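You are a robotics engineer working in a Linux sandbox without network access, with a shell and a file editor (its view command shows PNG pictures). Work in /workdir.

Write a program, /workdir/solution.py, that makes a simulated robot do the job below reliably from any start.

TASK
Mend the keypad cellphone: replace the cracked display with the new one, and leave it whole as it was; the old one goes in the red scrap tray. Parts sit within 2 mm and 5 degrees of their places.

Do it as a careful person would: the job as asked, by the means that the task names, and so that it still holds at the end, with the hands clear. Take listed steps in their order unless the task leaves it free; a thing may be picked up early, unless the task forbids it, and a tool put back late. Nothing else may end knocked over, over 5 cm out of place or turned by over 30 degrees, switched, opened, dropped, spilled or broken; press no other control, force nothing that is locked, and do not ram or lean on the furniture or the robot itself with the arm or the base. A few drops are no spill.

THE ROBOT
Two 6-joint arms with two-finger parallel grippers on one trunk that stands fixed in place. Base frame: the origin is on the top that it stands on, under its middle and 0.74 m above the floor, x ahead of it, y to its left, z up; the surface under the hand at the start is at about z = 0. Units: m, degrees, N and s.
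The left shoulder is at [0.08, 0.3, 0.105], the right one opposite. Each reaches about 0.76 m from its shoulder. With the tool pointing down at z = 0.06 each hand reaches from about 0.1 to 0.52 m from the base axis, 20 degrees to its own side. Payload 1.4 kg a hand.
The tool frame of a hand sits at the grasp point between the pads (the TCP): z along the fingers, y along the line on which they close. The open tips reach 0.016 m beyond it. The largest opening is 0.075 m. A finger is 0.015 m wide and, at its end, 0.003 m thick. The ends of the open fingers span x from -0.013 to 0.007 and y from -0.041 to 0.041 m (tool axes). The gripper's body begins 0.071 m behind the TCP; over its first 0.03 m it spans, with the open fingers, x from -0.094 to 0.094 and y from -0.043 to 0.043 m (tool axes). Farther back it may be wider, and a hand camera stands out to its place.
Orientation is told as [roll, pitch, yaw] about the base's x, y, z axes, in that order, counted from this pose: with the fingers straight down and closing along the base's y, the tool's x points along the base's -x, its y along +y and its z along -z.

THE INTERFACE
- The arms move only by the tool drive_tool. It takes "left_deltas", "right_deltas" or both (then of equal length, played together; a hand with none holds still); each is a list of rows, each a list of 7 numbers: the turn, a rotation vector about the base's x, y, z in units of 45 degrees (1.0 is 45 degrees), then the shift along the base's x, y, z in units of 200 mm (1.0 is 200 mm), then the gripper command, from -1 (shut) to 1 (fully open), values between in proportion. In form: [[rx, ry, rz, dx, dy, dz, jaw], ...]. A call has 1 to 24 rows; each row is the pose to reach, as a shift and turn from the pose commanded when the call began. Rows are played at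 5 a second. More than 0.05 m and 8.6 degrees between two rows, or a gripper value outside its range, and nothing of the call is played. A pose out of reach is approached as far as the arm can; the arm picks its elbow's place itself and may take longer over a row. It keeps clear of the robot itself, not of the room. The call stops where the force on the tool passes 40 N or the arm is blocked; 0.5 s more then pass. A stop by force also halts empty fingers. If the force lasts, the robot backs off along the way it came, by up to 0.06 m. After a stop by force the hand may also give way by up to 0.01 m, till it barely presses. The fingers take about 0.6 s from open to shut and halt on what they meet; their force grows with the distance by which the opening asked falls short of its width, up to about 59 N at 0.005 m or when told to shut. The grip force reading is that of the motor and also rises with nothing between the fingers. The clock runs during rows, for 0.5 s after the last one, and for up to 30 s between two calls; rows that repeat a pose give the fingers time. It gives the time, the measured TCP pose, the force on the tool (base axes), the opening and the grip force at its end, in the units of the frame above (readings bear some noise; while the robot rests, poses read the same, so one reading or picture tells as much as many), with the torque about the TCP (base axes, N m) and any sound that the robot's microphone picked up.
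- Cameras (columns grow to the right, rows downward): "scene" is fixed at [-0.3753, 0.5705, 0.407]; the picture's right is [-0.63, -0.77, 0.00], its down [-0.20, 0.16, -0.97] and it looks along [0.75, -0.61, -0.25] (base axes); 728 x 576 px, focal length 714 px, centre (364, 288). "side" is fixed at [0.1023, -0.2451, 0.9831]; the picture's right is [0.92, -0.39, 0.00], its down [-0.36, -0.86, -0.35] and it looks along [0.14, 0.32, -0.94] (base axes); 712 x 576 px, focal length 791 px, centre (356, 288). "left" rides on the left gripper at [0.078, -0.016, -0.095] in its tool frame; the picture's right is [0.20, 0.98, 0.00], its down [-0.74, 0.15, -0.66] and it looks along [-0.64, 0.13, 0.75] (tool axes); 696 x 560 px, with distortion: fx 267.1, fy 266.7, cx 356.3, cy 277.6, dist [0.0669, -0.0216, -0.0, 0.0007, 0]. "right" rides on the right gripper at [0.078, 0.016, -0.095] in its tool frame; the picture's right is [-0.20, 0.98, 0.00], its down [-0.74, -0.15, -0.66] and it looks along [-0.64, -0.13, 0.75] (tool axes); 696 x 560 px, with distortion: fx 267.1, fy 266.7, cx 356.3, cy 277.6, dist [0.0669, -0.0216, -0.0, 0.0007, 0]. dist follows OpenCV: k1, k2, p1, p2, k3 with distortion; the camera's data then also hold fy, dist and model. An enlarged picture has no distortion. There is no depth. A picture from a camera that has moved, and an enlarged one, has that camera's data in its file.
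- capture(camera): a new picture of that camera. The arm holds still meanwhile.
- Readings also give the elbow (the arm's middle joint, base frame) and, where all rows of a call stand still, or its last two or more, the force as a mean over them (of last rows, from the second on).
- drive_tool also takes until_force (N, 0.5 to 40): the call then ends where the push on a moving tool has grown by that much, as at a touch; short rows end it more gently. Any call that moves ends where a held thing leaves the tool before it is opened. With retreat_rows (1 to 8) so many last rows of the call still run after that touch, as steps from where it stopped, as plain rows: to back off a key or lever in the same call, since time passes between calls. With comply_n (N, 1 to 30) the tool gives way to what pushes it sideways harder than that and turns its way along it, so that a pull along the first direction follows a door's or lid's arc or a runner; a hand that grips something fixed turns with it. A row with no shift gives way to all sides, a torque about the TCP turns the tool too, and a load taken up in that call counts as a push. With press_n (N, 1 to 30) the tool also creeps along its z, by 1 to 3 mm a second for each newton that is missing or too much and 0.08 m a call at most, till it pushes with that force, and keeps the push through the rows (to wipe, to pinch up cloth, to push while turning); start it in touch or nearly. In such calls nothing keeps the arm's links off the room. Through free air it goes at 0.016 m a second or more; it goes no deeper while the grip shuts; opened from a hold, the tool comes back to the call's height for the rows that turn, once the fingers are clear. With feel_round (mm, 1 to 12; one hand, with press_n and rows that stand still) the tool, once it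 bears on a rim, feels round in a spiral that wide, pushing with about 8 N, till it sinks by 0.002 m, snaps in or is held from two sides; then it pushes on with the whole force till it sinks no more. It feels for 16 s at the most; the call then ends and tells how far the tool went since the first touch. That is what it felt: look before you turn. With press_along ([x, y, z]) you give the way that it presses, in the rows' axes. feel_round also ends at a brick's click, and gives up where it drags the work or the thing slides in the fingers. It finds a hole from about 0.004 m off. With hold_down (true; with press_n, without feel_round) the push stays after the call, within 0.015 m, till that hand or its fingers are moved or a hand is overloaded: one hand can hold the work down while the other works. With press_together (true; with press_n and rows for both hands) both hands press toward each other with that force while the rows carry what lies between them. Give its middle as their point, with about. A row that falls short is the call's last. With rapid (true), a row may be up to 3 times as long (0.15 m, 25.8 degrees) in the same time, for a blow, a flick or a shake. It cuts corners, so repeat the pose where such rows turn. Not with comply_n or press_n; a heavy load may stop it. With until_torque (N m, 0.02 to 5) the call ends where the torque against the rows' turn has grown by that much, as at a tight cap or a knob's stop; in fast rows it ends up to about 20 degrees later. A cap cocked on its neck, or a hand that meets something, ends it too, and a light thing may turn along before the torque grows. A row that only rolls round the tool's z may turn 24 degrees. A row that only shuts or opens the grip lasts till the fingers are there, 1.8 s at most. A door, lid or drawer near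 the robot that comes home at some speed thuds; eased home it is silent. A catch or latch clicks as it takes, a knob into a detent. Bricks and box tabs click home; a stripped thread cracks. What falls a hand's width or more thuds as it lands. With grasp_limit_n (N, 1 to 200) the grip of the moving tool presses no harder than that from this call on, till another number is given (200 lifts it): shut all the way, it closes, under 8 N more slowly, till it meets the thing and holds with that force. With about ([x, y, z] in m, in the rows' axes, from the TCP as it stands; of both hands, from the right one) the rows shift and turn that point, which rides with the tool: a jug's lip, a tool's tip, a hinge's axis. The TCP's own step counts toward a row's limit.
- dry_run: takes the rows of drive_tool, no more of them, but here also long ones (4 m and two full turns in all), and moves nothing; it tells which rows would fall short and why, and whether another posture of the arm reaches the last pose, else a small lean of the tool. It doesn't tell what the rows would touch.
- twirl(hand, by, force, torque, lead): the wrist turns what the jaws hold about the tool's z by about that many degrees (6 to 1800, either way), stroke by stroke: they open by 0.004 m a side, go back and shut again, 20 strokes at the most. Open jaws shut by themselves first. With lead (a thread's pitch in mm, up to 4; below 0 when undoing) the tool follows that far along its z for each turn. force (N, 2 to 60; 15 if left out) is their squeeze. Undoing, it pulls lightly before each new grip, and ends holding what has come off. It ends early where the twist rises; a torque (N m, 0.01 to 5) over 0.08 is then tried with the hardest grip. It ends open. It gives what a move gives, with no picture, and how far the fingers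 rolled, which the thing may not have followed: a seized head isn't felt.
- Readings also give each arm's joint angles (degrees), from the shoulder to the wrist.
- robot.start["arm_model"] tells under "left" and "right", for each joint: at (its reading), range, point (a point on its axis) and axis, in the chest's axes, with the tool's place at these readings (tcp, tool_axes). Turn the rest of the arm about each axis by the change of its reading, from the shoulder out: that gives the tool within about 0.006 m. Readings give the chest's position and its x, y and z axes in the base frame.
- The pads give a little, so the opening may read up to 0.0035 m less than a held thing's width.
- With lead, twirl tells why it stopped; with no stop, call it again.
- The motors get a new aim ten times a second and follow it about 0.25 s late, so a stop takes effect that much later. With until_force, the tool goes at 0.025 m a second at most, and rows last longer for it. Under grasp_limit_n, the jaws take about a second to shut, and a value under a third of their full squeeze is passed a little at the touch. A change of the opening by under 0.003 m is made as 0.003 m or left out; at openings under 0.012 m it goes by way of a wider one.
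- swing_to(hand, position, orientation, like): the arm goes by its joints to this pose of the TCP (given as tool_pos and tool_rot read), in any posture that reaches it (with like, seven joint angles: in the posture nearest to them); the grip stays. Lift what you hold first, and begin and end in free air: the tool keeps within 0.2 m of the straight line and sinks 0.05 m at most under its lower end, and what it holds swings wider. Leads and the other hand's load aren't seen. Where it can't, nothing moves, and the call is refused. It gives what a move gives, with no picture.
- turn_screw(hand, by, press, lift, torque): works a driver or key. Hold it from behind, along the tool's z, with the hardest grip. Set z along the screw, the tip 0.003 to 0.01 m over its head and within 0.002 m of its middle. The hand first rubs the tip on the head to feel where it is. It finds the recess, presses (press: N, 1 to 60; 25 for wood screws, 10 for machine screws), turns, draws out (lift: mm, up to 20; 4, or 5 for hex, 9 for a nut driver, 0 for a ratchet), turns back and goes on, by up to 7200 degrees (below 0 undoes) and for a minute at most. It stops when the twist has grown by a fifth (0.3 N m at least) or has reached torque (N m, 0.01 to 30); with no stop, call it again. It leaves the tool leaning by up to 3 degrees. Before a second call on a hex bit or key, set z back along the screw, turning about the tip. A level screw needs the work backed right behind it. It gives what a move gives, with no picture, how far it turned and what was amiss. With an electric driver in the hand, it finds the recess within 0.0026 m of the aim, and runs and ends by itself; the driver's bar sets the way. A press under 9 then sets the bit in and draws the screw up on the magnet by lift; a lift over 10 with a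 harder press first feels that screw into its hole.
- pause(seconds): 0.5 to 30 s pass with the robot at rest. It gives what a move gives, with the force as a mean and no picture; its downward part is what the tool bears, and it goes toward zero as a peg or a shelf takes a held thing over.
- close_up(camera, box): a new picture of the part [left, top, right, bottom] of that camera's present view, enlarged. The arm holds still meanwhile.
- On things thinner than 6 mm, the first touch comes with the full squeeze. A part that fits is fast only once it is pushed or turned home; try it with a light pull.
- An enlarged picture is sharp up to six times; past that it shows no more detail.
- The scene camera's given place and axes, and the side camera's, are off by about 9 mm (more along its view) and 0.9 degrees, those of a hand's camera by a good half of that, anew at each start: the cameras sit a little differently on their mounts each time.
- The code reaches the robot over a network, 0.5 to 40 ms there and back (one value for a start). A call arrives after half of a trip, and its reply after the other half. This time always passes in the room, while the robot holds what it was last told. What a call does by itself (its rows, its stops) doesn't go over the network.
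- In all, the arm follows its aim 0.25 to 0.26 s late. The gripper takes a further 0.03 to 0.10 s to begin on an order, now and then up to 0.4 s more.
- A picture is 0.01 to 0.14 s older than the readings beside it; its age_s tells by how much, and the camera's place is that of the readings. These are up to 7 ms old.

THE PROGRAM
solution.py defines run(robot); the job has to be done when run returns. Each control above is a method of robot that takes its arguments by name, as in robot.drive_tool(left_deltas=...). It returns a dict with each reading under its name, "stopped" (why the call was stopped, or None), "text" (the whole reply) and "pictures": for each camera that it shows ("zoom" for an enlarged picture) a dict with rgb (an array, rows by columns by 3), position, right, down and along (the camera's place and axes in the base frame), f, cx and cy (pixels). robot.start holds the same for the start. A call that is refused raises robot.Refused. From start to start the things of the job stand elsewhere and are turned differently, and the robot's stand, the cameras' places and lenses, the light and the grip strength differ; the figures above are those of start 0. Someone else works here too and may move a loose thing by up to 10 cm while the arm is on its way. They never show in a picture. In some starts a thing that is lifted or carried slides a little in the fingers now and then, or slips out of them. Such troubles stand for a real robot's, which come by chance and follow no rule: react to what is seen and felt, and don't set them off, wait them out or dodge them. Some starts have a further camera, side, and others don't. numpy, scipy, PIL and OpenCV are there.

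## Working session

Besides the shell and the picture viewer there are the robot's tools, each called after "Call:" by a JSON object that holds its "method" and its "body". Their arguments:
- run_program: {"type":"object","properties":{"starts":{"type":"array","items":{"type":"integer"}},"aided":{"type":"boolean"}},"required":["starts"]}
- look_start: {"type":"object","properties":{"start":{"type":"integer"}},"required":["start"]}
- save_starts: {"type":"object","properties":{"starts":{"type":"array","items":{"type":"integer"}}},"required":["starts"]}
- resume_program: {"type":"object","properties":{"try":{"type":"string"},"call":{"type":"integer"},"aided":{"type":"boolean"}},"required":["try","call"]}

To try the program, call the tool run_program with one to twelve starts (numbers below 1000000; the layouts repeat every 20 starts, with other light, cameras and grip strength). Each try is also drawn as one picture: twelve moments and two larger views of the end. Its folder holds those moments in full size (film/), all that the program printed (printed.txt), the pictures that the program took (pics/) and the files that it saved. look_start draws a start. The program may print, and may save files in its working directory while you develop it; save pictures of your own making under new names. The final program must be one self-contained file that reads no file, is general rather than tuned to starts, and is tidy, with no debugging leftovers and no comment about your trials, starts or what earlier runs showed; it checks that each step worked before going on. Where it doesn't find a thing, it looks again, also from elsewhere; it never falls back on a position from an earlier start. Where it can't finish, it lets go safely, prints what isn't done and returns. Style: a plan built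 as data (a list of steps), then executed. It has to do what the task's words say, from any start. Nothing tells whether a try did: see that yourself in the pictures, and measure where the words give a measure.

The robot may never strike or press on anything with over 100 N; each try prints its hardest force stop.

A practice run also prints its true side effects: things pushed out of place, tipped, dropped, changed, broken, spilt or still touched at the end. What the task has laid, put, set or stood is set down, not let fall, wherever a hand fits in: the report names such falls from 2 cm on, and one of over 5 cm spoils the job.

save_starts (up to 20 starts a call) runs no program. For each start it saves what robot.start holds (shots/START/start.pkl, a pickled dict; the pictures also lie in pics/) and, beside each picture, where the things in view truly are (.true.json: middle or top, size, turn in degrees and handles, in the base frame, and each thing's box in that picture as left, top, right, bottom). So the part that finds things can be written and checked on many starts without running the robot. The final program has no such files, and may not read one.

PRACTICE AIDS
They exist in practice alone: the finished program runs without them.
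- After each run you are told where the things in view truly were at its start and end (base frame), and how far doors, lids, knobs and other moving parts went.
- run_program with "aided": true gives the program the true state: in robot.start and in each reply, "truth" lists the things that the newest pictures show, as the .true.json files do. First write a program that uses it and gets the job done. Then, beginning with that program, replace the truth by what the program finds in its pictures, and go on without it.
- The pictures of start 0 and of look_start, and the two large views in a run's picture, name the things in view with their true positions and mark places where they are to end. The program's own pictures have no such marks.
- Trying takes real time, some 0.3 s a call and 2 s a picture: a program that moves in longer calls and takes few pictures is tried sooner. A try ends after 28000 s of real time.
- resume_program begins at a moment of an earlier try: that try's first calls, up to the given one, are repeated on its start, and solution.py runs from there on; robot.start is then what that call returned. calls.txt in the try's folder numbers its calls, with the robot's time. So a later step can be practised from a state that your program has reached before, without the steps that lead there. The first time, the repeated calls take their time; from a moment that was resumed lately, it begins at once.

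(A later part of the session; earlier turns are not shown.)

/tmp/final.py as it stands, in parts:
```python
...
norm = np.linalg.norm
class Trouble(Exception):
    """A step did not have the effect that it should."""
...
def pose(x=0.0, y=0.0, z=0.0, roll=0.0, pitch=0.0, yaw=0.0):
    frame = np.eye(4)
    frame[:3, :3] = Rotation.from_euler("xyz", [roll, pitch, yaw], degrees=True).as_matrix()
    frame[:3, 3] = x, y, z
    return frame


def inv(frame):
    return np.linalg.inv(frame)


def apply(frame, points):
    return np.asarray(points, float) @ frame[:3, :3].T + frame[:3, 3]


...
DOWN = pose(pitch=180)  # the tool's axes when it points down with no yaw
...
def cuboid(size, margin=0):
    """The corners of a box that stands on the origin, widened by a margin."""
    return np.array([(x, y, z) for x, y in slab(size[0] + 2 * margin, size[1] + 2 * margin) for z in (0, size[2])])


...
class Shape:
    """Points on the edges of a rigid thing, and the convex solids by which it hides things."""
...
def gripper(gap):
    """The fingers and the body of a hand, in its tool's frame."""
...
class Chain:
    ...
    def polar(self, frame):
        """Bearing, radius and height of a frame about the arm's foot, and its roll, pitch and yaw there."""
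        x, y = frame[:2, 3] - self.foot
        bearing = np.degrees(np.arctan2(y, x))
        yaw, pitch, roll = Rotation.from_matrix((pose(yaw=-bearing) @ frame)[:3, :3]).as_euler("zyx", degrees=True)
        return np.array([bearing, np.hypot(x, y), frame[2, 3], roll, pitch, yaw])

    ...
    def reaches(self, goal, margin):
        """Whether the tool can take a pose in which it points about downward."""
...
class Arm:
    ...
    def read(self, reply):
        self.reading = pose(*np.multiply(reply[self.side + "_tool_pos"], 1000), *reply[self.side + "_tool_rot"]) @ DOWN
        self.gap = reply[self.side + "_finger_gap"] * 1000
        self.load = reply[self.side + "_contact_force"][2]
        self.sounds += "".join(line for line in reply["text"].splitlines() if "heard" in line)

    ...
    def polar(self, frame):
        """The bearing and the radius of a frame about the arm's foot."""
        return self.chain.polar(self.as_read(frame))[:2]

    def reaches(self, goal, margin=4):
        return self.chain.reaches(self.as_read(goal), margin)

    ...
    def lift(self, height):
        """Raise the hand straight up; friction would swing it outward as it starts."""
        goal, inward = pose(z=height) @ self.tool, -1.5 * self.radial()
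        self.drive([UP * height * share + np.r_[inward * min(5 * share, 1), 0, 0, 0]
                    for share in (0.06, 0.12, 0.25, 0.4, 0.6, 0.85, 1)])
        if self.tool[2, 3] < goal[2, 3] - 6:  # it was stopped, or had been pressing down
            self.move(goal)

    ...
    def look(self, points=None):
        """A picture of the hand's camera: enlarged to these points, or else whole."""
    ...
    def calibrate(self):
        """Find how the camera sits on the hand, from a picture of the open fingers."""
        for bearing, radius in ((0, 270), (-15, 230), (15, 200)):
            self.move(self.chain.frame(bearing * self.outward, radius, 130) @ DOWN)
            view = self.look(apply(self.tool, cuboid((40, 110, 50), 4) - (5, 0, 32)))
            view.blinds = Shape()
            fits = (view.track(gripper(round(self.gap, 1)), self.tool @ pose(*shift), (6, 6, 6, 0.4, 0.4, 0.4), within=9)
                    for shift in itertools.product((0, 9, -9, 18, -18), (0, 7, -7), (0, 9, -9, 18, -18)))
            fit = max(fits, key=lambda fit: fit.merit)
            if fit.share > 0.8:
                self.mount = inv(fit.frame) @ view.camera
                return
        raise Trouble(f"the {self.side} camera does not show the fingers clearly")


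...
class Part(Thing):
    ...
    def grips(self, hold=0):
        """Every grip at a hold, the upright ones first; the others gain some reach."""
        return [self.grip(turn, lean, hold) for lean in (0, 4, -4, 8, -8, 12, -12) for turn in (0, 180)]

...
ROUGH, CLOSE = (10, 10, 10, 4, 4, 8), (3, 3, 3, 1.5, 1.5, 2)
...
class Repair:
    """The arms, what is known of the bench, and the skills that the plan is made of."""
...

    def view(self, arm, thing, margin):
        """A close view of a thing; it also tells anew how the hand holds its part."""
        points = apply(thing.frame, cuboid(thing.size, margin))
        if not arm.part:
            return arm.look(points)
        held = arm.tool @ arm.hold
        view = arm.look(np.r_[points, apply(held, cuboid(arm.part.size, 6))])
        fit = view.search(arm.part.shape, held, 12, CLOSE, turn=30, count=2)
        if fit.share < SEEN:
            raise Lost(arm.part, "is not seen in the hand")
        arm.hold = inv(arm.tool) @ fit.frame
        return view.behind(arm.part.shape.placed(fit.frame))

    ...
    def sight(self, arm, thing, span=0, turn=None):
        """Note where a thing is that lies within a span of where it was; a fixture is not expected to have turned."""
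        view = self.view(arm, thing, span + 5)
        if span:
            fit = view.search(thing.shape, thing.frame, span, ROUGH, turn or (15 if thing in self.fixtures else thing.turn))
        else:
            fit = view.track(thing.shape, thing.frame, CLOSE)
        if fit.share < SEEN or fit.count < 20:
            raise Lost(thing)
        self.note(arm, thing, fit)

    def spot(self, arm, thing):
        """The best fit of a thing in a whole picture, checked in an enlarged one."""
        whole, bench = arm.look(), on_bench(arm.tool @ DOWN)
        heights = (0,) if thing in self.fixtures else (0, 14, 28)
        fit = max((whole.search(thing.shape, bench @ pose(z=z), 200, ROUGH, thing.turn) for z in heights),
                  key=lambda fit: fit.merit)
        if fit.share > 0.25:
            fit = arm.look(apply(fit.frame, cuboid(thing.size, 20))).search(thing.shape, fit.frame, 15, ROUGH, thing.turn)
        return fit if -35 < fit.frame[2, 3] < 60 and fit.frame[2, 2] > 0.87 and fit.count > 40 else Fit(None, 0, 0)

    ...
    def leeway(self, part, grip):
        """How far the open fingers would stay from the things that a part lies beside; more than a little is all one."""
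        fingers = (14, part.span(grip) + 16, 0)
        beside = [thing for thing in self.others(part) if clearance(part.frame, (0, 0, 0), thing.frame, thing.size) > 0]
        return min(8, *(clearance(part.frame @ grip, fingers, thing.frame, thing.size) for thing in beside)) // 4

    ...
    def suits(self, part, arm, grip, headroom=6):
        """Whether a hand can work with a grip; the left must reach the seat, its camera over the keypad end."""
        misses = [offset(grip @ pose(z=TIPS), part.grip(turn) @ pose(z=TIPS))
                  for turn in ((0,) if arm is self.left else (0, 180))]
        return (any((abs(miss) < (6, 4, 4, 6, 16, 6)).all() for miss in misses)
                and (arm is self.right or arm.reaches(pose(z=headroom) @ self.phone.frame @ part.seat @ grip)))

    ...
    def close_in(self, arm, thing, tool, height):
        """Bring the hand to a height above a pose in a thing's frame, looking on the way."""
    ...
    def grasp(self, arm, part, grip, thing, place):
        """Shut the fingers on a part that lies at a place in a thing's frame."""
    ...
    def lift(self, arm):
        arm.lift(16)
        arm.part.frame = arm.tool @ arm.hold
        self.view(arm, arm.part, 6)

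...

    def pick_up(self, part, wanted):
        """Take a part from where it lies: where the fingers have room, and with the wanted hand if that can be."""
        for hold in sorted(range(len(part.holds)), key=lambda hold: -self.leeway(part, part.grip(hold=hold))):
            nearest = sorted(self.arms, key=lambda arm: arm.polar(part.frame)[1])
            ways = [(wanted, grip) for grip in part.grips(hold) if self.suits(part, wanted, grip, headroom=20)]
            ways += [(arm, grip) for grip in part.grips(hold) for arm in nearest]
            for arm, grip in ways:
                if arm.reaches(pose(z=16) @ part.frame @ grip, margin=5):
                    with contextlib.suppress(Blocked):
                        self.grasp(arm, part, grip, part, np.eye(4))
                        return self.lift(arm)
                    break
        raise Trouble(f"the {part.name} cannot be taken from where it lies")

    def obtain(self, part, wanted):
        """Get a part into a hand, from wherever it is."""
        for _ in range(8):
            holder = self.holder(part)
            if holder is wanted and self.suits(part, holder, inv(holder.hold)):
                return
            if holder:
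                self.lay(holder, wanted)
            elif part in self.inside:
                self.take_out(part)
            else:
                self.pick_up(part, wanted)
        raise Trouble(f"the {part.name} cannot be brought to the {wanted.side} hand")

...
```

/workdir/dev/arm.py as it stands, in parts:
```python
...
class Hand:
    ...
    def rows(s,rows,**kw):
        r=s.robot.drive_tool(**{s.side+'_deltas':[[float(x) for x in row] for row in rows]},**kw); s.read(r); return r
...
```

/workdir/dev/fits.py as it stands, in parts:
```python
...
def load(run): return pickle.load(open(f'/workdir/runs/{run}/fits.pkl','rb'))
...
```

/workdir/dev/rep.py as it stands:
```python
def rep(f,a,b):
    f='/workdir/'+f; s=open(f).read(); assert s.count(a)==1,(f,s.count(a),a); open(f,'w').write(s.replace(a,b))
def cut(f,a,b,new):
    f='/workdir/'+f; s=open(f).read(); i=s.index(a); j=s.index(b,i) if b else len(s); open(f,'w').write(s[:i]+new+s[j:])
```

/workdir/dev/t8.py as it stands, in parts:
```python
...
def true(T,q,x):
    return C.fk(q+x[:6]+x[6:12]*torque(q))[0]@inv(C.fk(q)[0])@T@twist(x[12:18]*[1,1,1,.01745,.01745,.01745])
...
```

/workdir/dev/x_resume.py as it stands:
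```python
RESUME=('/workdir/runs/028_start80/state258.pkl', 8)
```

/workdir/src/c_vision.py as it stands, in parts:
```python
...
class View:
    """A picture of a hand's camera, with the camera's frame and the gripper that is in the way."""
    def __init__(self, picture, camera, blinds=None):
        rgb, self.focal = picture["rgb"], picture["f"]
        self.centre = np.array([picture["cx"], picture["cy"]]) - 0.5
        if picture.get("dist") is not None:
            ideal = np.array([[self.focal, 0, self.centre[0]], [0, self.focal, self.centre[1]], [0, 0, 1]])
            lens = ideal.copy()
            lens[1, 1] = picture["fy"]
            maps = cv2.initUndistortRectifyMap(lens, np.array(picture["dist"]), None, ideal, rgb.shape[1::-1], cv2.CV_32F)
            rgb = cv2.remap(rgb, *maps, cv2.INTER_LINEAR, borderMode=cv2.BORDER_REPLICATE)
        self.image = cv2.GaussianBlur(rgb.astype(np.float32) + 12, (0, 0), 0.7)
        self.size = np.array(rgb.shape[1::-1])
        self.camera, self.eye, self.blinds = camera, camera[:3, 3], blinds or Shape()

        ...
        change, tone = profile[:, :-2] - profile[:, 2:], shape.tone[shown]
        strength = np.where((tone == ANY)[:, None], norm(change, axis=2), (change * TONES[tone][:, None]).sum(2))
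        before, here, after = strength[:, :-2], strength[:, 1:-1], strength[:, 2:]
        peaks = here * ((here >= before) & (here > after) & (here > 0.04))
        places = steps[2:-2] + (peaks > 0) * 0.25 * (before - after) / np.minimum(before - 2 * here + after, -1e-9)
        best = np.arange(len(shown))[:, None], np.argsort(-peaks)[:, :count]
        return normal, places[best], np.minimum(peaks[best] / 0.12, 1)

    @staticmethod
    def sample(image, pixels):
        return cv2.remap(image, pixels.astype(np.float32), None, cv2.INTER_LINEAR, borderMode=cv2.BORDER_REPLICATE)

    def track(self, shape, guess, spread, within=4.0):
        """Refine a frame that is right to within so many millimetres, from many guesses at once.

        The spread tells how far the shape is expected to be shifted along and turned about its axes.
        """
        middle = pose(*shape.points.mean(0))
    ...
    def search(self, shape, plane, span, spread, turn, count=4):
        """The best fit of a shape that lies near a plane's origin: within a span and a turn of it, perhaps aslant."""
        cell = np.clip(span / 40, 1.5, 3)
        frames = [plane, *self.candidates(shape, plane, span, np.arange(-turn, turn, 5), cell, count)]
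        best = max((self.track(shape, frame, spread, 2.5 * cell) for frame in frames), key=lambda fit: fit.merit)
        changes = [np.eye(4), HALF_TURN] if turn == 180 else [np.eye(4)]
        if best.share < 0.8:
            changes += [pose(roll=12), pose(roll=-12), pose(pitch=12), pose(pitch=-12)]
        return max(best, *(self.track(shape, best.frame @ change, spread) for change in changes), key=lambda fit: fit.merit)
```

```bash
cd /workdir && python3 - <<'E'
exec(open('dev/rep.py').read())
rep('src/c_vision.py','''            maps = cv2.initUndistortRectifyMap(lens, np.array(picture["dist"]), None, ideal, rgb.shape[1::-1], cv2.CV_32F)
''','''            maps = cv2.initUndistortRectifyMap(lens, np.array(picture["dist"]), None, ideal, self.size, cv2.CV_32F)
''')
rep('src/c_vision.py','''        self.size = np.array(rgb.shape[1::-1])
''','')
rep('src/c_vision.py','''        rgb, self.focal = picture["rgb"], picture["f"]
''','''        rgb, self.focal = picture["rgb"], picture["f"]
        self.size = np.array(rgb.shape[1::-1])
''')
rep('src/c_vision.py','''        return max(best, *(self.track(shape, best.frame @ change, spread) for change in changes), key=lambda fit: fit.merit)
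''','''        variants = [self.track(shape, best.frame @ change, spread) for change in changes]
        return max(best, *variants, key=lambda fit: fit.merit)
''')
rep('src/d_arm.py','''            view.blinds = Shape()
            fits = (view.track(gripper(round(self.gap, 1)), self.tool @ pose(*shift), (6, 6, 6, 0.4, 0.4, 0.4), within=9)
''','''            view.blinds, fingers = Shape(), gripper(round(self.gap, 1))
            fits = (view.track(fingers, self.tool @ pose(*shift), (6, 6, 6, 0.4, 0.4, 0.4), within=9)
''')
rep('src/f_job.py','''            fit = view.search(thing.shape, thing.frame, span, ROUGH, turn or (15 if thing in self.fixtures else thing.turn))
''','''            turn = turn or (15 if thing in self.fixtures else thing.turn)
            fit = view.search(thing.shape, thing.frame, span, ROUGH, turn)
''')
rep('src/f_job.py','''            fit = arm.look(apply(fit.frame, cuboid(thing.size, 20))).search(thing.shape, fit.frame, 15, ROUGH, thing.turn)
''','''            enlarged = arm.look(apply(fit.frame, cuboid(thing.size, 20)))
            fit = enlarged.search(thing.shape, fit.frame, 15, ROUGH, thing.turn)
''')
rep('src/f_job.py','''"""How far the open fingers would stay from the things that a part lies beside; more than a little is all one."""''','''"""A grade for how far the open fingers would stay from the things that a part lies beside."""''')
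rep('src/f_job.py','''    def view(self, arm, thing, margin):''','''    @staticmethod
    def view(arm, thing, margin):''')
cut('src/f_job.py','''    def pick_up(''','''    def obtain(''','''    def pick_up(self, part, wanted):
        """Take a part from where it lies: where the fingers have room, and with the wanted hand if that can be."""
        nearest = sorted(self.arms, key=lambda arm: arm.polar(part.frame)[1])
        for hold in sorted(range(len(part.holds)), key=lambda hold: -self.leeway(part, part.grip(hold=hold))):
            ways = [(wanted, grip) for grip in part.grips(hold) if self.suits(part, wanted, grip, headroom=20)]
            ways += [(arm, grip) for grip in part.grips(hold) for arm in nearest]
            ways = [(arm, grip) for arm, grip in ways if arm.reaches(pose(z=16) @ part.frame @ grip, margin=5)]
            if ways:
                arm, grip = ways[0]
                with contextlib.suppress(Blocked):
                    self.grasp(arm, part, grip, part, np.eye(4))
                    return self.lift(arm)
        raise Trouble(f"the {part.name} cannot be taken from where it lies")

''')
open('dev/x_resume.py','w').write("""RESUME=('/workdir/runs/032_start111/state186.pkl', 7)
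def _fail(self, part):
    self.close_in(self.left, self.phone, part.seat @ inv(self.left.hold), part.guides + 10)
    raise Trouble('forced')
Repair.guide_in = _fail
""")
E
dev/mk.sh dev/x_resume.py; export OMP_NUM_THREADS=1 OPENBLAS_NUM_THREADS=1; cat src/[a-y]_*.py > /tmp/final.py; awk 'length>120{print length": "FNR": "$0}' /tmp/final.py; python3 - <<'E'
import pickle,time,sys
exec(open('/tmp/final.py').read())
S=pickle.load(open('/workdir/shots/0/start.pkl','rb'))
v=View(S['pictures']['left'],np.eye(4)); print(v.image.shape,v.size)
class R: start=S; Refused=KeyError
r=Repair(R); t=time.process_time()
for i in range(42): r.left.reaches(pose(300,100,20)@DOWN)
for i in range(28): r.right.reaches(pose(300,500,20)@DOWN)
print(time.process_time()-t)
E
```

```text
1350 solution.py
(560, 696, 3) [696 560]
0.35923702700000004
```

Call:
{"method": "resume_program", "body": {"try": "032_start111", "call": 186, "aided": true}}

```text
start 111: the program ran to its end; ended at 411 s after 81 calls; force stops 0; side effects: none; picture: runs/033_start111/film.png
truly, at the start (base frame, m): new display middle [0.285, -0.15, 0.014], turned -76.0 degrees; grey chassis middle [0.355, 0.01, 0.031], turned -90.0 degrees; red back cover middle [0.355, 0.01, 0.035], turned -90.0 degrees; scrap top [0.415, -0.22, 0.004], turned -90.0 degrees; red scrap tray middle [0.415, -0.22, 0.013], turned -90.0 degrees; ribbed parts rest middle [0.35, 0.235, 0.006], turned -90.0 degrees; spare part rest middle [0.285, -0.15, 0.006], turned -76.0 degrees; leaflet middle [0.606, 0.131, 0.133], turned -98.0 degrees
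truly, at the end (base frame, m): new display middle [0.338, 0.362, 0.002], turned -90.0 degrees; long green board middle [0.35, 0.235, 0.013], turned -90.0 degrees; white battery middle [0.275, 0.233, 0.015], turned -90.0 degrees; grey chassis middle [0.256, 0.391, 0.006], turned -90.0 degrees; red back cover middle [0.426, 0.234, 0.01], turned -90.0 degrees; cracked display middle [0.418, -0.221, 0.006], turned 90.0 degrees; scrap top [0.415, -0.22, 0.004], turned -90.0 degrees; ribbed parts rest middle [0.35, 0.235, 0.006], turned -90.0 degrees; red scrap tray middle [0.415, -0.22, 0.013], turned -90.0 degrees; spare part rest middle [0.285, -0.15, 0.006], turned -76.0 degrees; leaflet middle [0.606, 0.131, 0.133], turned -98.0 degrees
203 put_in new display !! the new display was not between the fingers
226 put_in new display !! forced
232 put_in new display !! forced
238 put_in new display !! forced
244 put_in new display !! forced
250 put_in new display !! forced
256 put_in new display !! forced
Stopped: forced. Not done: put_in new display, put_in board, put_in chassis, put_in battery, put_in back cover, withdraw
calls 267 t 410.5 cpu 13
```

```bash
cd /workdir && rm -rf dev/src_v6 && cp -r src dev/src_v6 && cat src/[a-y]_*.py > solution.py && python3 -m py_compile solution.py && wc -l solution.py && grep -c "truth\|open(\|pickle" solution.py; tail -32 solution.py
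```

```text
1243 solution.py
0
                    if arm.part:
                        put_down(arm)
        with contextlib.suppress(*self.troubles):
            self.withdraw()


PLAN = [
    ("calibrate",),
    ("survey",),
    ("put_aside", "back cover", 0),
    ("put_aside", "battery", 2),
    ("put_aside", "chassis"),
    ("put_aside", "board", 1),
    ("discard", "cracked display"),
    ("put_in", "new display"),
    ("put_in", "board"),
    ("put_in", "chassis"),
    ("put_in", "battery"),
    ("put_in", "back cover"),
    ("withdraw",),
]


def run(robot):
    repair = Repair(robot)
    for done, step in enumerate(PLAN):
        trouble = repair.carry_out(*step)
        if trouble:
            repair.give_up()
            print(f"Stopped: {trouble}. Not done:", ", ".join(" ".join(rest[:2]) for rest in PLAN[done:]))
            return
    print("The new display is in, the phone is whole again, and the cracked display lies in the scrap tray.")
```

Call:
{"method": "run_program", "body": {"starts": [5000,5001,5002,5003,5004,5005,5006,5007,5008,5009]}}

```text
start 5000: the program ran to its end; ended at 576 s after 368 calls; force stops 0; side effects: none; picture: runs/034_start5000/film.png
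truly, at the start (base frame, m): new display middle [0.192, 0.005, 0.014], turned -107.0 degrees; grey chassis middle [0.305, 0.11, 0.031], turned -90.0 degrees; red back cover middle [0.305, 0.11, 0.035], turned -90.0 degrees; scrap top [0.365, -0.12, 0.004], turned -90.0 degrees; ribbed parts rest middle [0.3, 0.335, 0.006], turned -90.0 degrees; leaflet middle [0.567, 0.212, 0.133], turned -77.0 degrees; red scrap tray middle [0.365, -0.12, 0.013], turned -90.0 degrees; spare part rest middle [0.192, 0.005, 0.006], turned -107.0 degrees
truly, at the end (base frame, m): new display middle [0.305, 0.092, 0.025], turned -90.0 degrees; grey chassis middle [0.305, 0.11, 0.031], turned -89.0 degrees; red back cover middle [0.305, 0.11, 0.035], turned -90.0 degrees; cracked display middle [0.368, -0.118, 0.006], turned 90.0 degrees; scrap top [0.365, -0.12, 0.004], turned -90.0 degrees; ribbed parts rest middle [0.3, 0.335, 0.006], turned -90.0 degrees; red scrap tray middle [0.365, -0.12, 0.013], turned -90.0 degrees; leaflet middle [0.567, 0.212, 0.133], turned -77.0 degrees; spare part rest middle [0.192, 0.005, 0.006], turned -107.0 degrees
The new display is in, the phone is whole again, and the cracked display lies in the scrap tray.

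start 5001: the program ran to its end; ended at 542 s after 338 calls; force stops 0; side effects: none; picture: runs/034_start5001/film.png
truly, at the start (base frame, m): new display middle [0.132, 0.017, 0.014], turned -120.0 degrees; grey chassis middle [0.255, 0.21, 0.031], turned -90.0 degrees; red back cover middle [0.255, 0.21, 0.035], turned -90.0 degrees; scrap top [0.315, -0.02, 0.004], turned -90.0 degrees; leaflet middle [0.528, 0.156, 0.133], turned -80.0 degrees; ribbed parts rest middle [0.25, 0.435, 0.006], turned -90.0 degrees; red scrap tray middle [0.315, -0.02, 0.013], turned -90.0 degrees; spare part rest middle [0.132, 0.017, 0.006], turned -120.0 degrees
truly, at the end (base frame, m): new display middle [0.255, 0.192, 0.025], turned -90.0 degrees; grey chassis middle [0.255, 0.21, 0.031], turned -90.0 degrees; red back cover middle [0.255, 0.21, 0.035], turned -90.0 degrees; cracked display middle [0.317, -0.022, 0.006], turned -90.0 degrees; scrap top [0.315, -0.02, 0.004], turned -90.0 degrees; ribbed parts rest middle [0.25, 0.435, 0.006], turned -90.0 degrees; leaflet middle [0.528, 0.156, 0.133], turned -80.0 degrees; red scrap tray middle [0.315, -0.02, 0.013], turned -90.0 degrees; spare part rest middle [0.132, 0.017, 0.006], turned -120.0 degrees
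The new display is in, the phone is whole again, and the cracked display lies in the scrap tray.

start 5002: the program ran to its end; ended at 653 s after 419 calls; force stops 0; side effects: none; picture: runs/034_start5002/film.png
truly, at the start (base frame, m): new display middle [0.167, -0.149, 0.014], turned -127.0 degrees; grey chassis middle [0.355, 0.01, 0.031], turned -90.0 degrees; red back cover middle [0.355, 0.01, 0.035], turned -90.0 degrees; scrap top [0.415, -0.22, 0.004], turned -90.0 degrees; red scrap tray middle [0.415, -0.22, 0.013], turned -90.0 degrees; ribbed parts rest middle [0.35, 0.235, 0.006], turned -90.0 degrees; leaflet middle [0.579, 0.1, 0.133], turned -91.0 degrees; spare part rest middle [0.167, -0.149, 0.006], turned -127.0 degrees
truly, at the end (base frame, m): new display middle [0.355, -0.008, 0.025], turned -90.0 degrees; long green board middle [0.355, 0.01, 0.029], turned -90.0 degrees; grey chassis middle [0.355, 0.01, 0.031], turned -90.0 degrees; red back cover middle [0.355, 0.01, 0.035], turned -90.0 degrees; cracked display middle [0.419, -0.221, 0.006], turned 90.0 degrees; scrap top [0.418, -0.22, 0.004], turned -90.0 degrees; ribbed parts rest middle [0.35, 0.235, 0.006], turned -90.0 degrees; red scrap tray middle [0.418, -0.22, 0.013], turned -90.0 degrees; spare part rest middle [0.167, -0.149, 0.006], turned -127.0 degrees; leaflet middle [0.579, 0.1, 0.133], turned -91.0 degrees
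The new display is in, the phone is whole again, and the cracked display lies in the scrap tray.

start 5003: the program ran to its end; ended at 530 s after 353 calls; force stops 0; side effects: none; picture: runs/034_start5003/film.png
truly, at the start (base frame, m): new display middle [0.175, 0.039, 0.014], turned -109.0 degrees; grey chassis middle [0.355, 0.16, 0.031], turned -90.0 degrees; red back cover middle [0.355, 0.16, 0.035], turned -90.0 degrees; scrap top [0.415, -0.07, 0.004], turned -90.0 degrees; ribbed parts rest middle [0.35, 0.385, 0.006], turned -90.0 degrees; red scrap tray middle [0.415, -0.07, 0.013], turned -90.0 degrees; leaflet middle [0.627, 0.099, 0.133], turned -101.0 degrees; spare part rest middle [0.175, 0.039, 0.006], turned -109.0 degrees
truly, at the end (base frame, m): new display middle [0.355, 0.142, 0.025], turned -90.0 degrees; grey chassis middle [0.355, 0.16, 0.031], turned -90.0 degrees; red back cover middle [0.355, 0.16, 0.035], turned -90.0 degrees; cracked display middle [0.415, -0.07, 0.006], turned -90.0 degrees; scrap top [0.415, -0.07, 0.004], turned -90.0 degrees; ribbed parts rest middle [0.35, 0.385, 0.006], turned -90.0 degrees; red scrap tray middle [0.415, -0.07, 0.013], turned -90.0 degrees; spare part rest middle [0.175, 0.039, 0.006], turned -109.0 degrees; leaflet middle [0.627, 0.099, 0.133], turned -101.0 degrees
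The new display is in, the phone is whole again, and the cracked display lies in the scrap tray.

start 5004: the program ran to its end; ended at 511 s after 336 calls; force stops 0; side effects: none; picture: runs/034_start5004/film.png
truly, at the start (base frame, m): new display middle [0.124, 0.001, 0.014], turned -91.0 degrees; grey chassis middle [0.255, 0.11, 0.031], turned -90.0 degrees; red back cover middle [0.255, 0.11, 0.035], turned -90.0 degrees; scrap top [0.315, -0.12, 0.004], turned -90.0 degrees; leaflet middle [0.543, 0.197, 0.133], turned -92.0 degrees; ribbed parts rest middle [0.25, 0.335, 0.006], turned -90.0 degrees; red scrap tray middle [0.315, -0.12, 0.013], turned -90.0 degrees; spare part rest middle [0.124, 0.001, 0.006], turned -91.0 degrees
truly, at the end (base frame, m): new display middle [0.255, 0.092, 0.025], turned -90.0 degrees; white battery middle [0.255, 0.108, 0.034], turned -90.0 degrees; grey chassis middle [0.255, 0.11, 0.031], turned -90.0 degrees; red back cover middle [0.255, 0.11, 0.035], turned -90.0 degrees; cracked display middle [0.304, -0.093, 0.006], turned -89.0 degrees; scrap top [0.315, -0.12, 0.004], turned -90.0 degrees; ribbed parts rest middle [0.25, 0.335, 0.006], turned -90.0 degrees; leaflet middle [0.543, 0.197, 0.133], turned -92.0 degrees; red scrap tray middle [0.315, -0.12, 0.013], turned -90.0 degrees; spare part rest middle [0.124, 0.001, 0.006], turned -91.0 degrees
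The new display is in, the phone is whole again, and the cracked display lies in the scrap tray.

start 5005: the program ran to its end; ended at 616 s after 400 calls; force stops 0; side effects: none; picture: runs/034_start5005/film.png
truly, at the start (base frame, m): new display middle [0.183, -0.111, 0.014], turned -90.0 degrees; grey chassis middle [0.355, 0.01, 0.031], turned -90.0 degrees; red back cover middle [0.355, 0.01, 0.035], turned -90.0 degrees; scrap top [0.415, -0.22, 0.004], turned -90.0 degrees; ribbed parts rest middle [0.35, 0.235, 0.006], turned -90.0 degrees; red scrap tray middle [0.415, -0.22, 0.013], turned -90.0 degrees; spare part rest middle [0.183, -0.111, 0.006], turned -90.0 degrees; leaflet middle [0.594, 0.021, 0.133], turned -95.0 degrees
truly, at the end (base frame, m): new display middle [0.355, -0.008, 0.025], turned -90.0 degrees; grey chassis middle [0.355, 0.01, 0.031], turned -90.0 degrees; red back cover middle [0.355, 0.01, 0.035], turned -90.0 degrees; cracked display middle [0.416, -0.221, 0.006], turned 90.0 degrees; scrap top [0.415, -0.22, 0.004], turned -90.0 degrees; ribbed parts rest middle [0.35, 0.235, 0.006], turned -90.0 degrees; red scrap tray middle [0.415, -0.22, 0.013], turned -90.0 degrees; spare part rest middle [0.183, -0.111, 0.006], turned -90.0 degrees; leaflet middle [0.594, 0.021, 0.133], turned -95.0 degrees
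The new display is in, the phone is whole again, and the cracked display lies in the scrap tray.

start 5006: the program ran to its end; ended at 568 s after 376 calls; force stops 0; side effects: none; picture: runs/034_start5006/film.png
truly, at the start (base frame, m): new display middle [0.227, 0.094, 0.014], turned -116.0 degrees; grey chassis middle [0.355, 0.16, 0.031], turned -90.0 degrees; red back cover middle [0.355, 0.16, 0.035], turned -90.0 degrees; scrap top [0.415, -0.07, 0.004], turned -90.0 degrees; ribbed parts rest middle [0.35, 0.385, 0.006], turned -90.0 degrees; red scrap tray middle [0.415, -0.07, 0.013], turned -90.0 degrees; leaflet middle [0.625, 0.124, 0.133], turned -104.0 degrees; spare part rest middle [0.227, 0.094, 0.006], turned -116.0 degrees
truly, at the end (base frame, m): new display middle [0.355, 0.142, 0.025], turned -90.0 degrees; grey chassis middle [0.355, 0.16, 0.031], turned -90.0 degrees; red back cover middle [0.355, 0.16, 0.035], turned -90.0 degrees; cracked display middle [0.418, -0.068, 0.006], turned 90.0 degrees; scrap top [0.415, -0.07, 0.004], turned -90.0 degrees; ribbed parts rest middle [0.35, 0.385, 0.006], turned -90.0 degrees; spare part rest middle [0.227, 0.094, 0.006], turned -116.0 degrees; red scrap tray middle [0.415, -0.07, 0.013], turned -90.0 degrees; leaflet middle [0.625, 0.124, 0.133], turned -104.0 degrees
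The new display is in, the phone is whole again, and the cracked display lies in the scrap tray.

start 5007: the program ran to its end; ended at 548 s after 352 calls; force stops 0; side effects: none; picture: runs/034_start5007/film.png
truly, at the start (base frame, m): new display middle [0.203, -0.103, 0.014], turned -60.0 degrees; grey chassis middle [0.355, 0.06, 0.031], turned -90.0 degrees; red back cover middle [0.355, 0.06, 0.035], turned -90.0 degrees; scrap top [0.415, -0.17, 0.004], turned -90.0 degrees; ribbed parts rest middle [0.35, 0.285, 0.006], turned -90.0 degrees; red scrap tray middle [0.415, -0.17, 0.013], turned -90.0 degrees; spare part rest middle [0.203, -0.103, 0.006], turned -60.0 degrees; leaflet middle [0.648, 0.113, 0.133], turned -92.0 degrees
truly, at the end (base frame, m): new display middle [0.355, 0.042, 0.025], turned -90.0 degrees; grey chassis middle [0.355, 0.06, 0.031], turned -90.0 degrees; red back cover middle [0.355, 0.06, 0.035], turned -90.0 degrees; cracked display middle [0.418, -0.171, 0.006], turned 90.0 degrees; scrap top [0.415, -0.17, 0.004], turned -90.0 degrees; ribbed parts rest middle [0.35, 0.285, 0.006], turned -90.0 degrees; red scrap tray middle [0.415, -0.17, 0.013], turned -90.0 degrees; spare part rest middle [0.203, -0.103, 0.006], turned -60.0 degrees; leaflet middle [0.648, 0.113, 0.133], turned -92.0 degrees
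The new display is in, the phone is whole again, and the cracked display lies in the scrap tray.

start 5008: the program ran to its end; ended at 544 s after 356 calls; force stops 0; side effects: none; picture: runs/034_start5008/film.png
truly, at the start (base frame, m): new display middle [0.204, -0.001, 0.014], turned -81.0 degrees; grey chassis middle [0.305, 0.11, 0.031], turned -90.0 degrees; red back cover middle [0.305, 0.11, 0.035], turned -90.0 degrees; scrap top [0.365, -0.12, 0.004], turned -90.0 degrees; ribbed parts rest middle [0.3, 0.335, 0.006], turned -90.0 degrees; red scrap tray middle [0.365, -0.12, 0.013], turned -90.0 degrees; leaflet middle [0.584, 0.02, 0.133], turned -77.0 degrees; spare part rest middle [0.204, -0.001, 0.006], turned -81.0 degrees
truly, at the end (base frame, m): new display middle [0.305, 0.092, 0.025], turned -90.0 degrees; grey chassis middle [0.305, 0.11, 0.031], turned -90.0 degrees; red back cover middle [0.305, 0.11, 0.035], turned -90.0 degrees; cracked display middle [0.367, -0.119, 0.006], turned -90.0 degrees; scrap top [0.365, -0.12, 0.004], turned -90.0 degrees; ribbed parts rest middle [0.3, 0.335, 0.006], turned -90.0 degrees; red scrap tray middle [0.365, -0.12, 0.013], turned -90.0 degrees; spare part rest middle [0.204, -0.001, 0.006], turned -81.0 degrees; leaflet middle [0.584, 0.02, 0.133], turned -77.0 degrees
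The new display is in, the phone is whole again, and the cracked display lies in the scrap tray.

start 5009: the program ran to its end; ended at 580 s after 365 calls; force stops 0; side effects: none; picture: runs/034_start5009/film.png
truly, at the start (base frame, m): new display middle [0.191, 0.083, 0.014], turned -65.0 degrees; grey chassis middle [0.355, 0.21, 0.031], turned -90.0 degrees; red back cover middle [0.355, 0.21, 0.035], turned -90.0 degrees; scrap top [0.415, -0.02, 0.004], turned -90.0 degrees; ribbed parts rest middle [0.35, 0.435, 0.006], turned -90.0 degrees; leaflet middle [0.641, 0.19, 0.133], turned -87.0 degrees; red scrap tray middle [0.415, -0.02, 0.013], turned -90.0 degrees; spare part rest middle [0.191, 0.083, 0.006], turned -65.0 degrees
truly, at the end (base frame, m): new display middle [0.355, 0.192, 0.025], turned -90.0 degrees; grey chassis middle [0.355, 0.21, 0.031], turned -90.0 degrees; red back cover middle [0.355, 0.21, 0.035], turned -89.0 degrees; cracked display middle [0.415, -0.017, 0.006], turned -90.0 degrees; scrap top [0.415, -0.02, 0.004], turned -90.0 degrees; ribbed parts rest middle [0.35, 0.435, 0.006], turned -90.0 degrees; spare part rest middle [0.191, 0.083, 0.006], turned -65.0 degrees; leaflet middle [0.641, 0.19, 0.133], turned -87.0 degrees; red scrap tray middle [0.415, -0.02, 0.013], turned -90.0 degrees
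The new display is in, the phone is whole again, and the cracked display lies in the scrap tray.
```

```bash
cd /workdir && ls runs/034_start5002 | head; ls runs/034_start5002/pics | wc -l; ls runs/034_start5002/pics | tail -8; sed -n '1,3p;100,104p' runs/034_start5002/calls.txt | cut -c1-200; f=$(ls runs/034_start5002/pics/*.json | tail -1); cat $f | head -c 900
```

```text
calls.txt
film
film.png
pics
printed.txt
solution.py
314
455_zoom.json
455_zoom.png
457_zoom.json
457_zoom.png
460_zoom.json
460_zoom.png
464_zoom.json
464_zoom.png
1 1.9 s drive_tool
2 1.9 s close_up
3 4.8 s drive_tool
100 150.1 s drive_tool
101 152.0 s drive_tool
102 152.1 s close_up
103 154.5 s drive_tool
104 159.6 s drive_tool
{"position": [0.3682, 0.1129, 0.1405], "right": [0.9851, 0.1358, -0.1054], "down": [0.1712, -0.7201, 0.6725], "along": [0.0155, -0.6805, -0.7325], "f": 370.3, "cx": 240.5, "cy": 397.8, "age_s": 0.04}
```

```bash
cd /workdir && cat > dev/verify.py <<'E'
import sys,glob,json,cv2,numpy as np,re
run=sys.argv[1]; rows=[]; lost=[]
for d in sorted(glob.glob(f'/workdir/runs/{run}_start*')):
    n=int(d.split('start')[1]); 
    t=json.load(open(glob.glob(f'/workdir/shots/{n%20}/**/*scene*.true.json',recursive=True)[0])); t=t if isinstance(t,list) else t.get('things',t)
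    ph=np.array([x for x in t if 'cover' in x['name']][0]['centre'] if 'centre' in t[0] else [x for x in t if 'cover' in x['name']][0]['middle'])
    P=sorted(glob.glob(d+'/pics/*.png'),key=lambda s:int(s.split('/')[-1].split('_')[0]))
    Z=[p for p in P if 'zoom' in p]
    at=[np.linalg.norm(np.array(json.load(open(p[:-3]+'json'))['position'][:2])-ph[:2]-(0.015,0.085))<0.05 for p in Z]+[False]
    ends=[p for i,p in enumerate(Z) if at[i] and not at[i+1]][-5:]
    def tile(p,label):
        im=cv2.imread(p); s=min(300/im.shape[1],230/im.shape[0]); im=cv2.resize(im,None,fx=s,fy=s,interpolation=cv2.INTER_AREA)
        o=np.zeros((230,300,3),np.uint8); o[:im.shape[0],:im.shape[1]]=im[:230,:300]; cv2.putText(o,label,(3,14),0,0.5,(0,255,255),1); return o
    rows.append(np.hstack([tile(p,f"{n} {p.split('/')[-1][:3]}") for p in ends]))
    C=[l.split() for l in open(d+'/calls.txt')]
    late=[(c[0],c[1]) for c in C if c[3]=='capture' and float(c[1])>62]
    W=[p for p in P if 'zoom' not in p and int(p.split('/')[-1].split('_')[0])>52 and ('left' in p or 'right' in p)]
    print(n,'late captures',late,[p.split('/')[-1] for p in W])
    for p in W:
        i=P.index(p); lost.append(tile(next(q for q in P[i+1:] if 'zoom' in q),f"{n} {p.split('/')[-1][:3]}"))
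for k in range(0,len(rows),5): cv2.imwrite(f'/workdir/v/seat{k//5}.png',np.vstack(rows[k:k+5]))
if lost:
    lost+=[np.zeros_like(lost[0])]*(-len(lost)%5); cv2.imwrite('/workdir/v/lost.png',np.vstack([np.hstack(lost[k:k+5]) for k in range(0,len(lost),5)]))
E
python3 dev/verify.py 034
```

```text
5000 late captures [('257', '398.8'), ('260', '403.9'), ('263', '410.9')] ['296_left.png', '299_left.png', '303_left.png']
5001 late captures [] []
5002 late captures [('137', '216.7'), ('140', '221.5'), ('143', '227.3')] ['165_left.png', '168_left.png', '172_left.png']
5003 late captures [] []
5004 late captures [('268', '405.3')] ['308_left.png']
5005 late captures [] []
5006 late captures [] []
5007 late captures [] []
5008 late captures [] []
5009 late captures [] []
```

View /workdir/v/seat0.png

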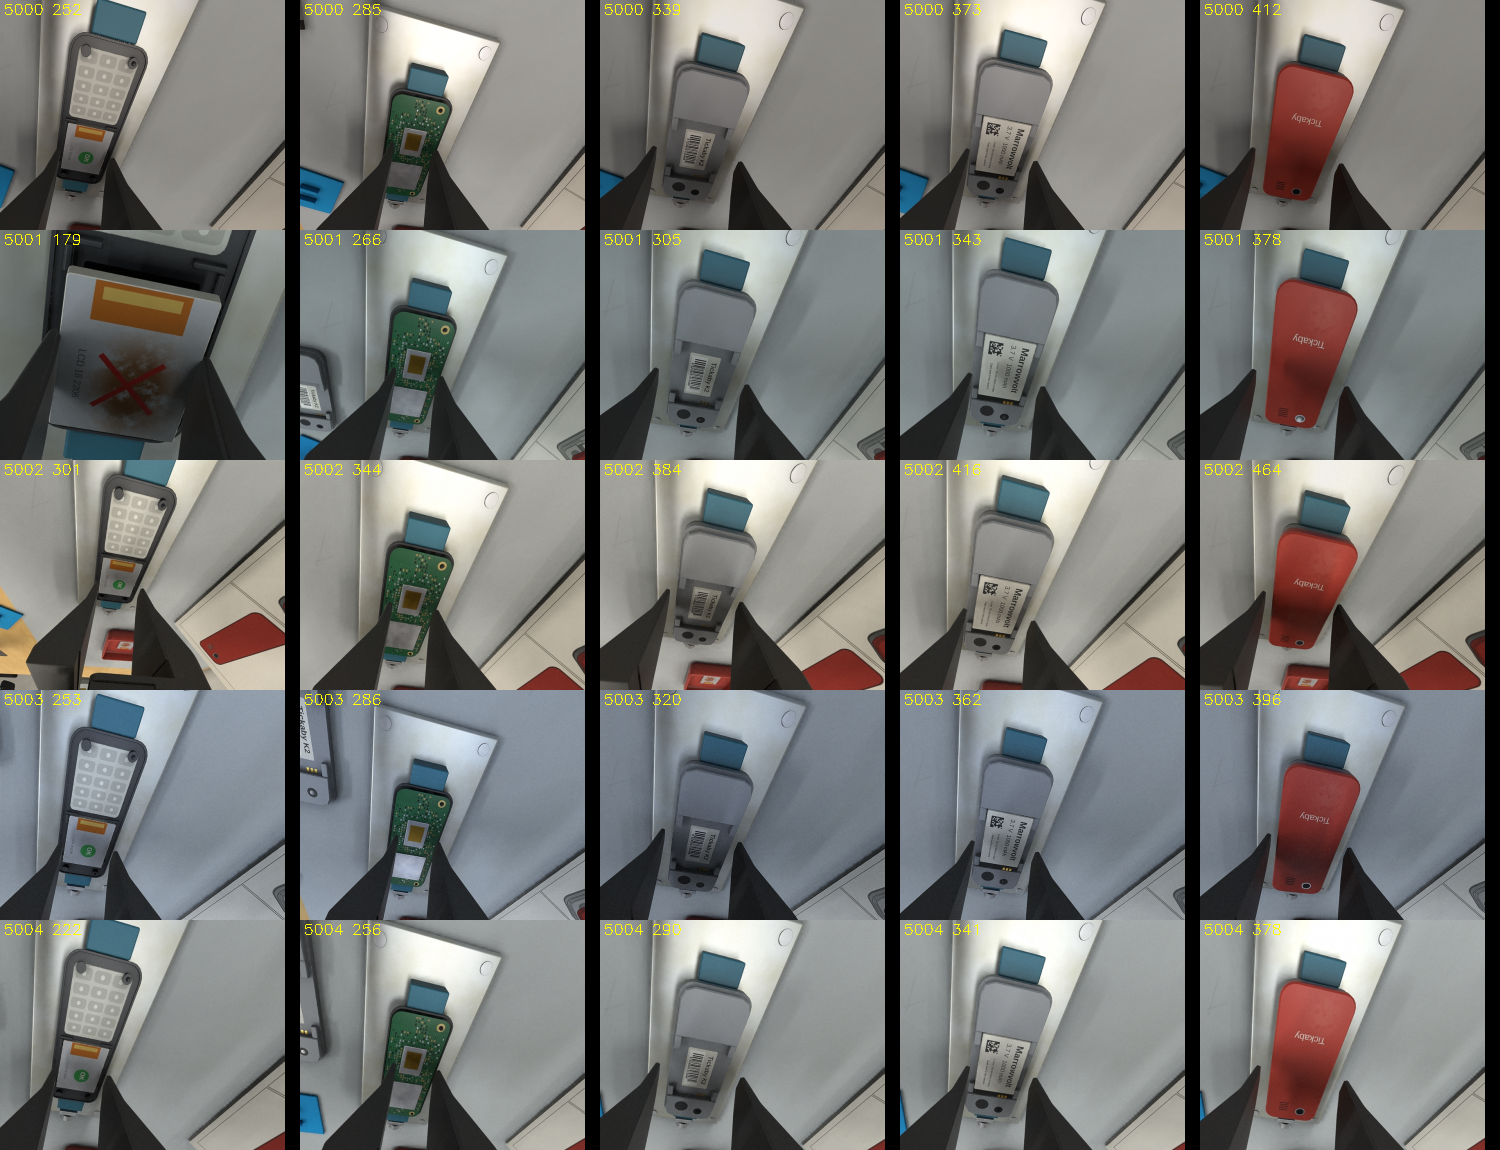

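View /workdir/v/seat1.png

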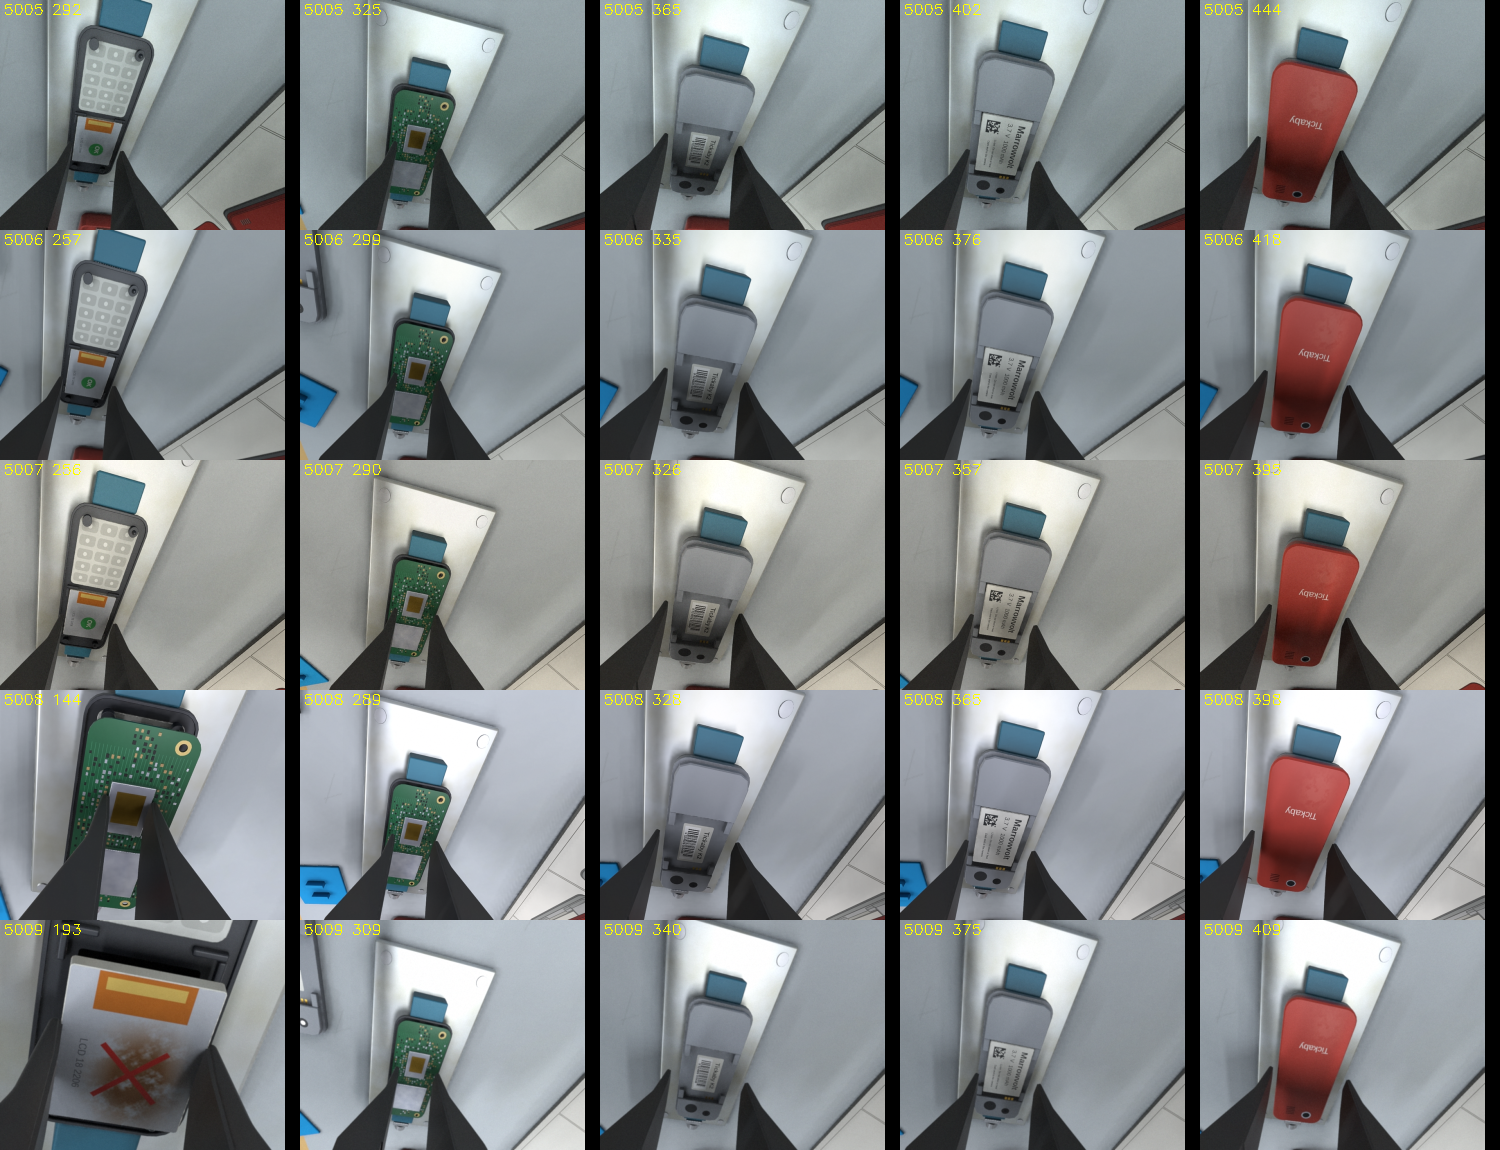

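View /workdir/v/lost.png

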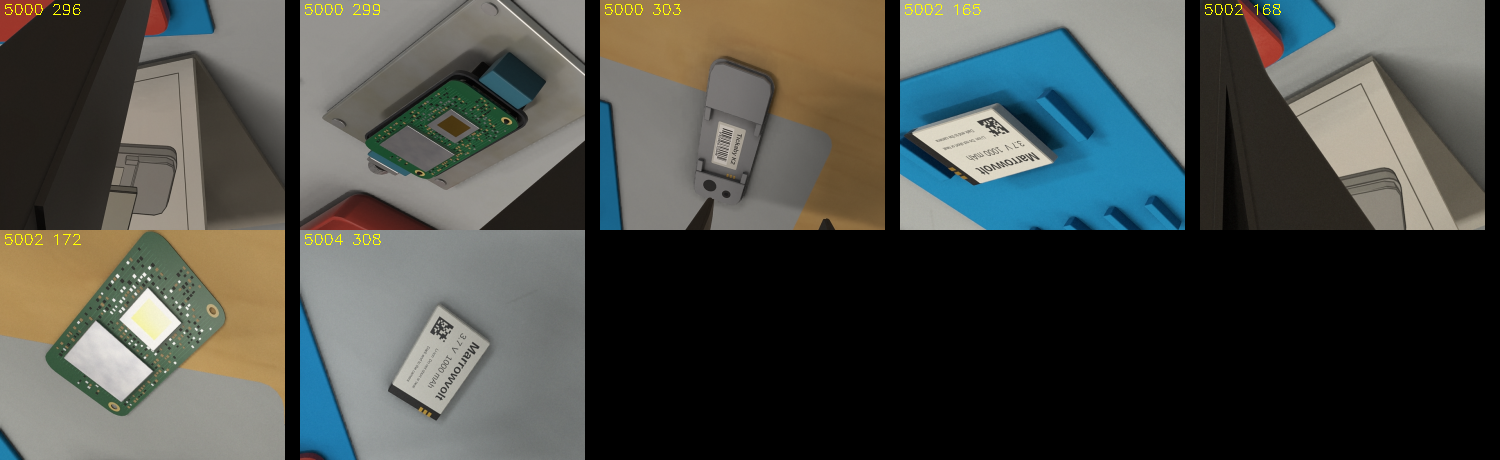

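```bash
cd /workdir && python3 - <<'E'
import glob,cv2,numpy as np,json
rows=[]
for n,k,c in ((5000,296,257),(5002,165,137),(5004,308,268)):
    d=f'runs/034_start{n}'
    P=[p for p in sorted(glob.glob(d+'/pics/*zoom.png')) if int(p.split('/')[-1][:3])<k][-5:]
    r=[]
    for p in P:
        im=cv2.imread(p); s=min(300/im.shape[1],250/im.shape[0]); im=cv2.resize(im,None,fx=s,fy=s,interpolation=cv2.INTER_AREA)
        o=np.zeros((250,300,3),np.uint8); o[:im.shape[0],:im.shape[1]]=im[:250,:300]; cv2.putText(o,f"{n} {p.split('/')[-1][:3]}",(3,14),0,0.5,(0,255,255),1); r.append(o)
        print(n,p[-12:],json.load(open(p[:-3]+'json'))['position'])
    rows.append(np.hstack(r)); print(*[l.strip() for l in open(d+'/calls.txt')][c-9:c+1],sep=' | ')
cv2.imwrite('v/a.png',np.vstack(rows))
E
```

```text
5000 279_zoom.png [0.2846, 0.2015, 0.1446]
5000 282_zoom.png [0.2845, 0.2018, 0.14]
5000 285_zoom.png [0.2849, 0.2018, 0.1549]
5000 289_zoom.png [0.1785, 0.453, 0.1785]
5000 292_zoom.png [0.1785, 0.4524, 0.1316]
249 389.1 s drive_tool | 250 389.2 s close_up | 251 391.3 s drive_tool | 252 392.9 s drive_tool | 253 392.9 s close_up | 254 395.2 s drive_tool | 255 396.8 s drive_tool | 256 398.7 s drive_tool | 257 398.8 s capture | 258 401.1 s close_up
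5002 142_zoom.png [0.368, 0.1205, 0.1624]
5002 144_zoom.png [0.3684, 0.1201, 0.1537]
5002 150_zoom.png [0.367, 0.1212, 0.1573]
5002 153_zoom.png [0.3557, 0.3376, 0.1654]
5002 157_zoom.png [0.3554, 0.3403, 0.1547]
129 202.9 s drive_tool | 130 202.9 s close_up | 131 204.6 s drive_tool | 132 208.9 s drive_tool | 133 210.4 s drive_tool | 134 213.0 s drive_tool | 135 214.6 s drive_tool | 136 216.7 s drive_tool | 137 216.7 s capture | 138 218.7 s close_up
5004 293_zoom.png [0.1908, 0.5147, 0.1779]
5004 296_zoom.png [0.1909, 0.5157, 0.1297]
5004 298_zoom.png [0.192, 0.5147, 0.1198]
5004 300_zoom.png [0.1914, 0.5156, 0.1127]
5004 304_zoom.png [0.1915, 0.5155, 0.1252]
260 396.8 s drive_tool | 261 396.9 s close_up | 262 398.2 s drive_tool | 263 400.2 s drive_tool | 264 400.3 s close_up | 265 401.7 s drive_tool | 266 403.3 s drive_tool | 267 405.2 s drive_tool | 268 405.3 s capture | 269 406.6 s close_up
```

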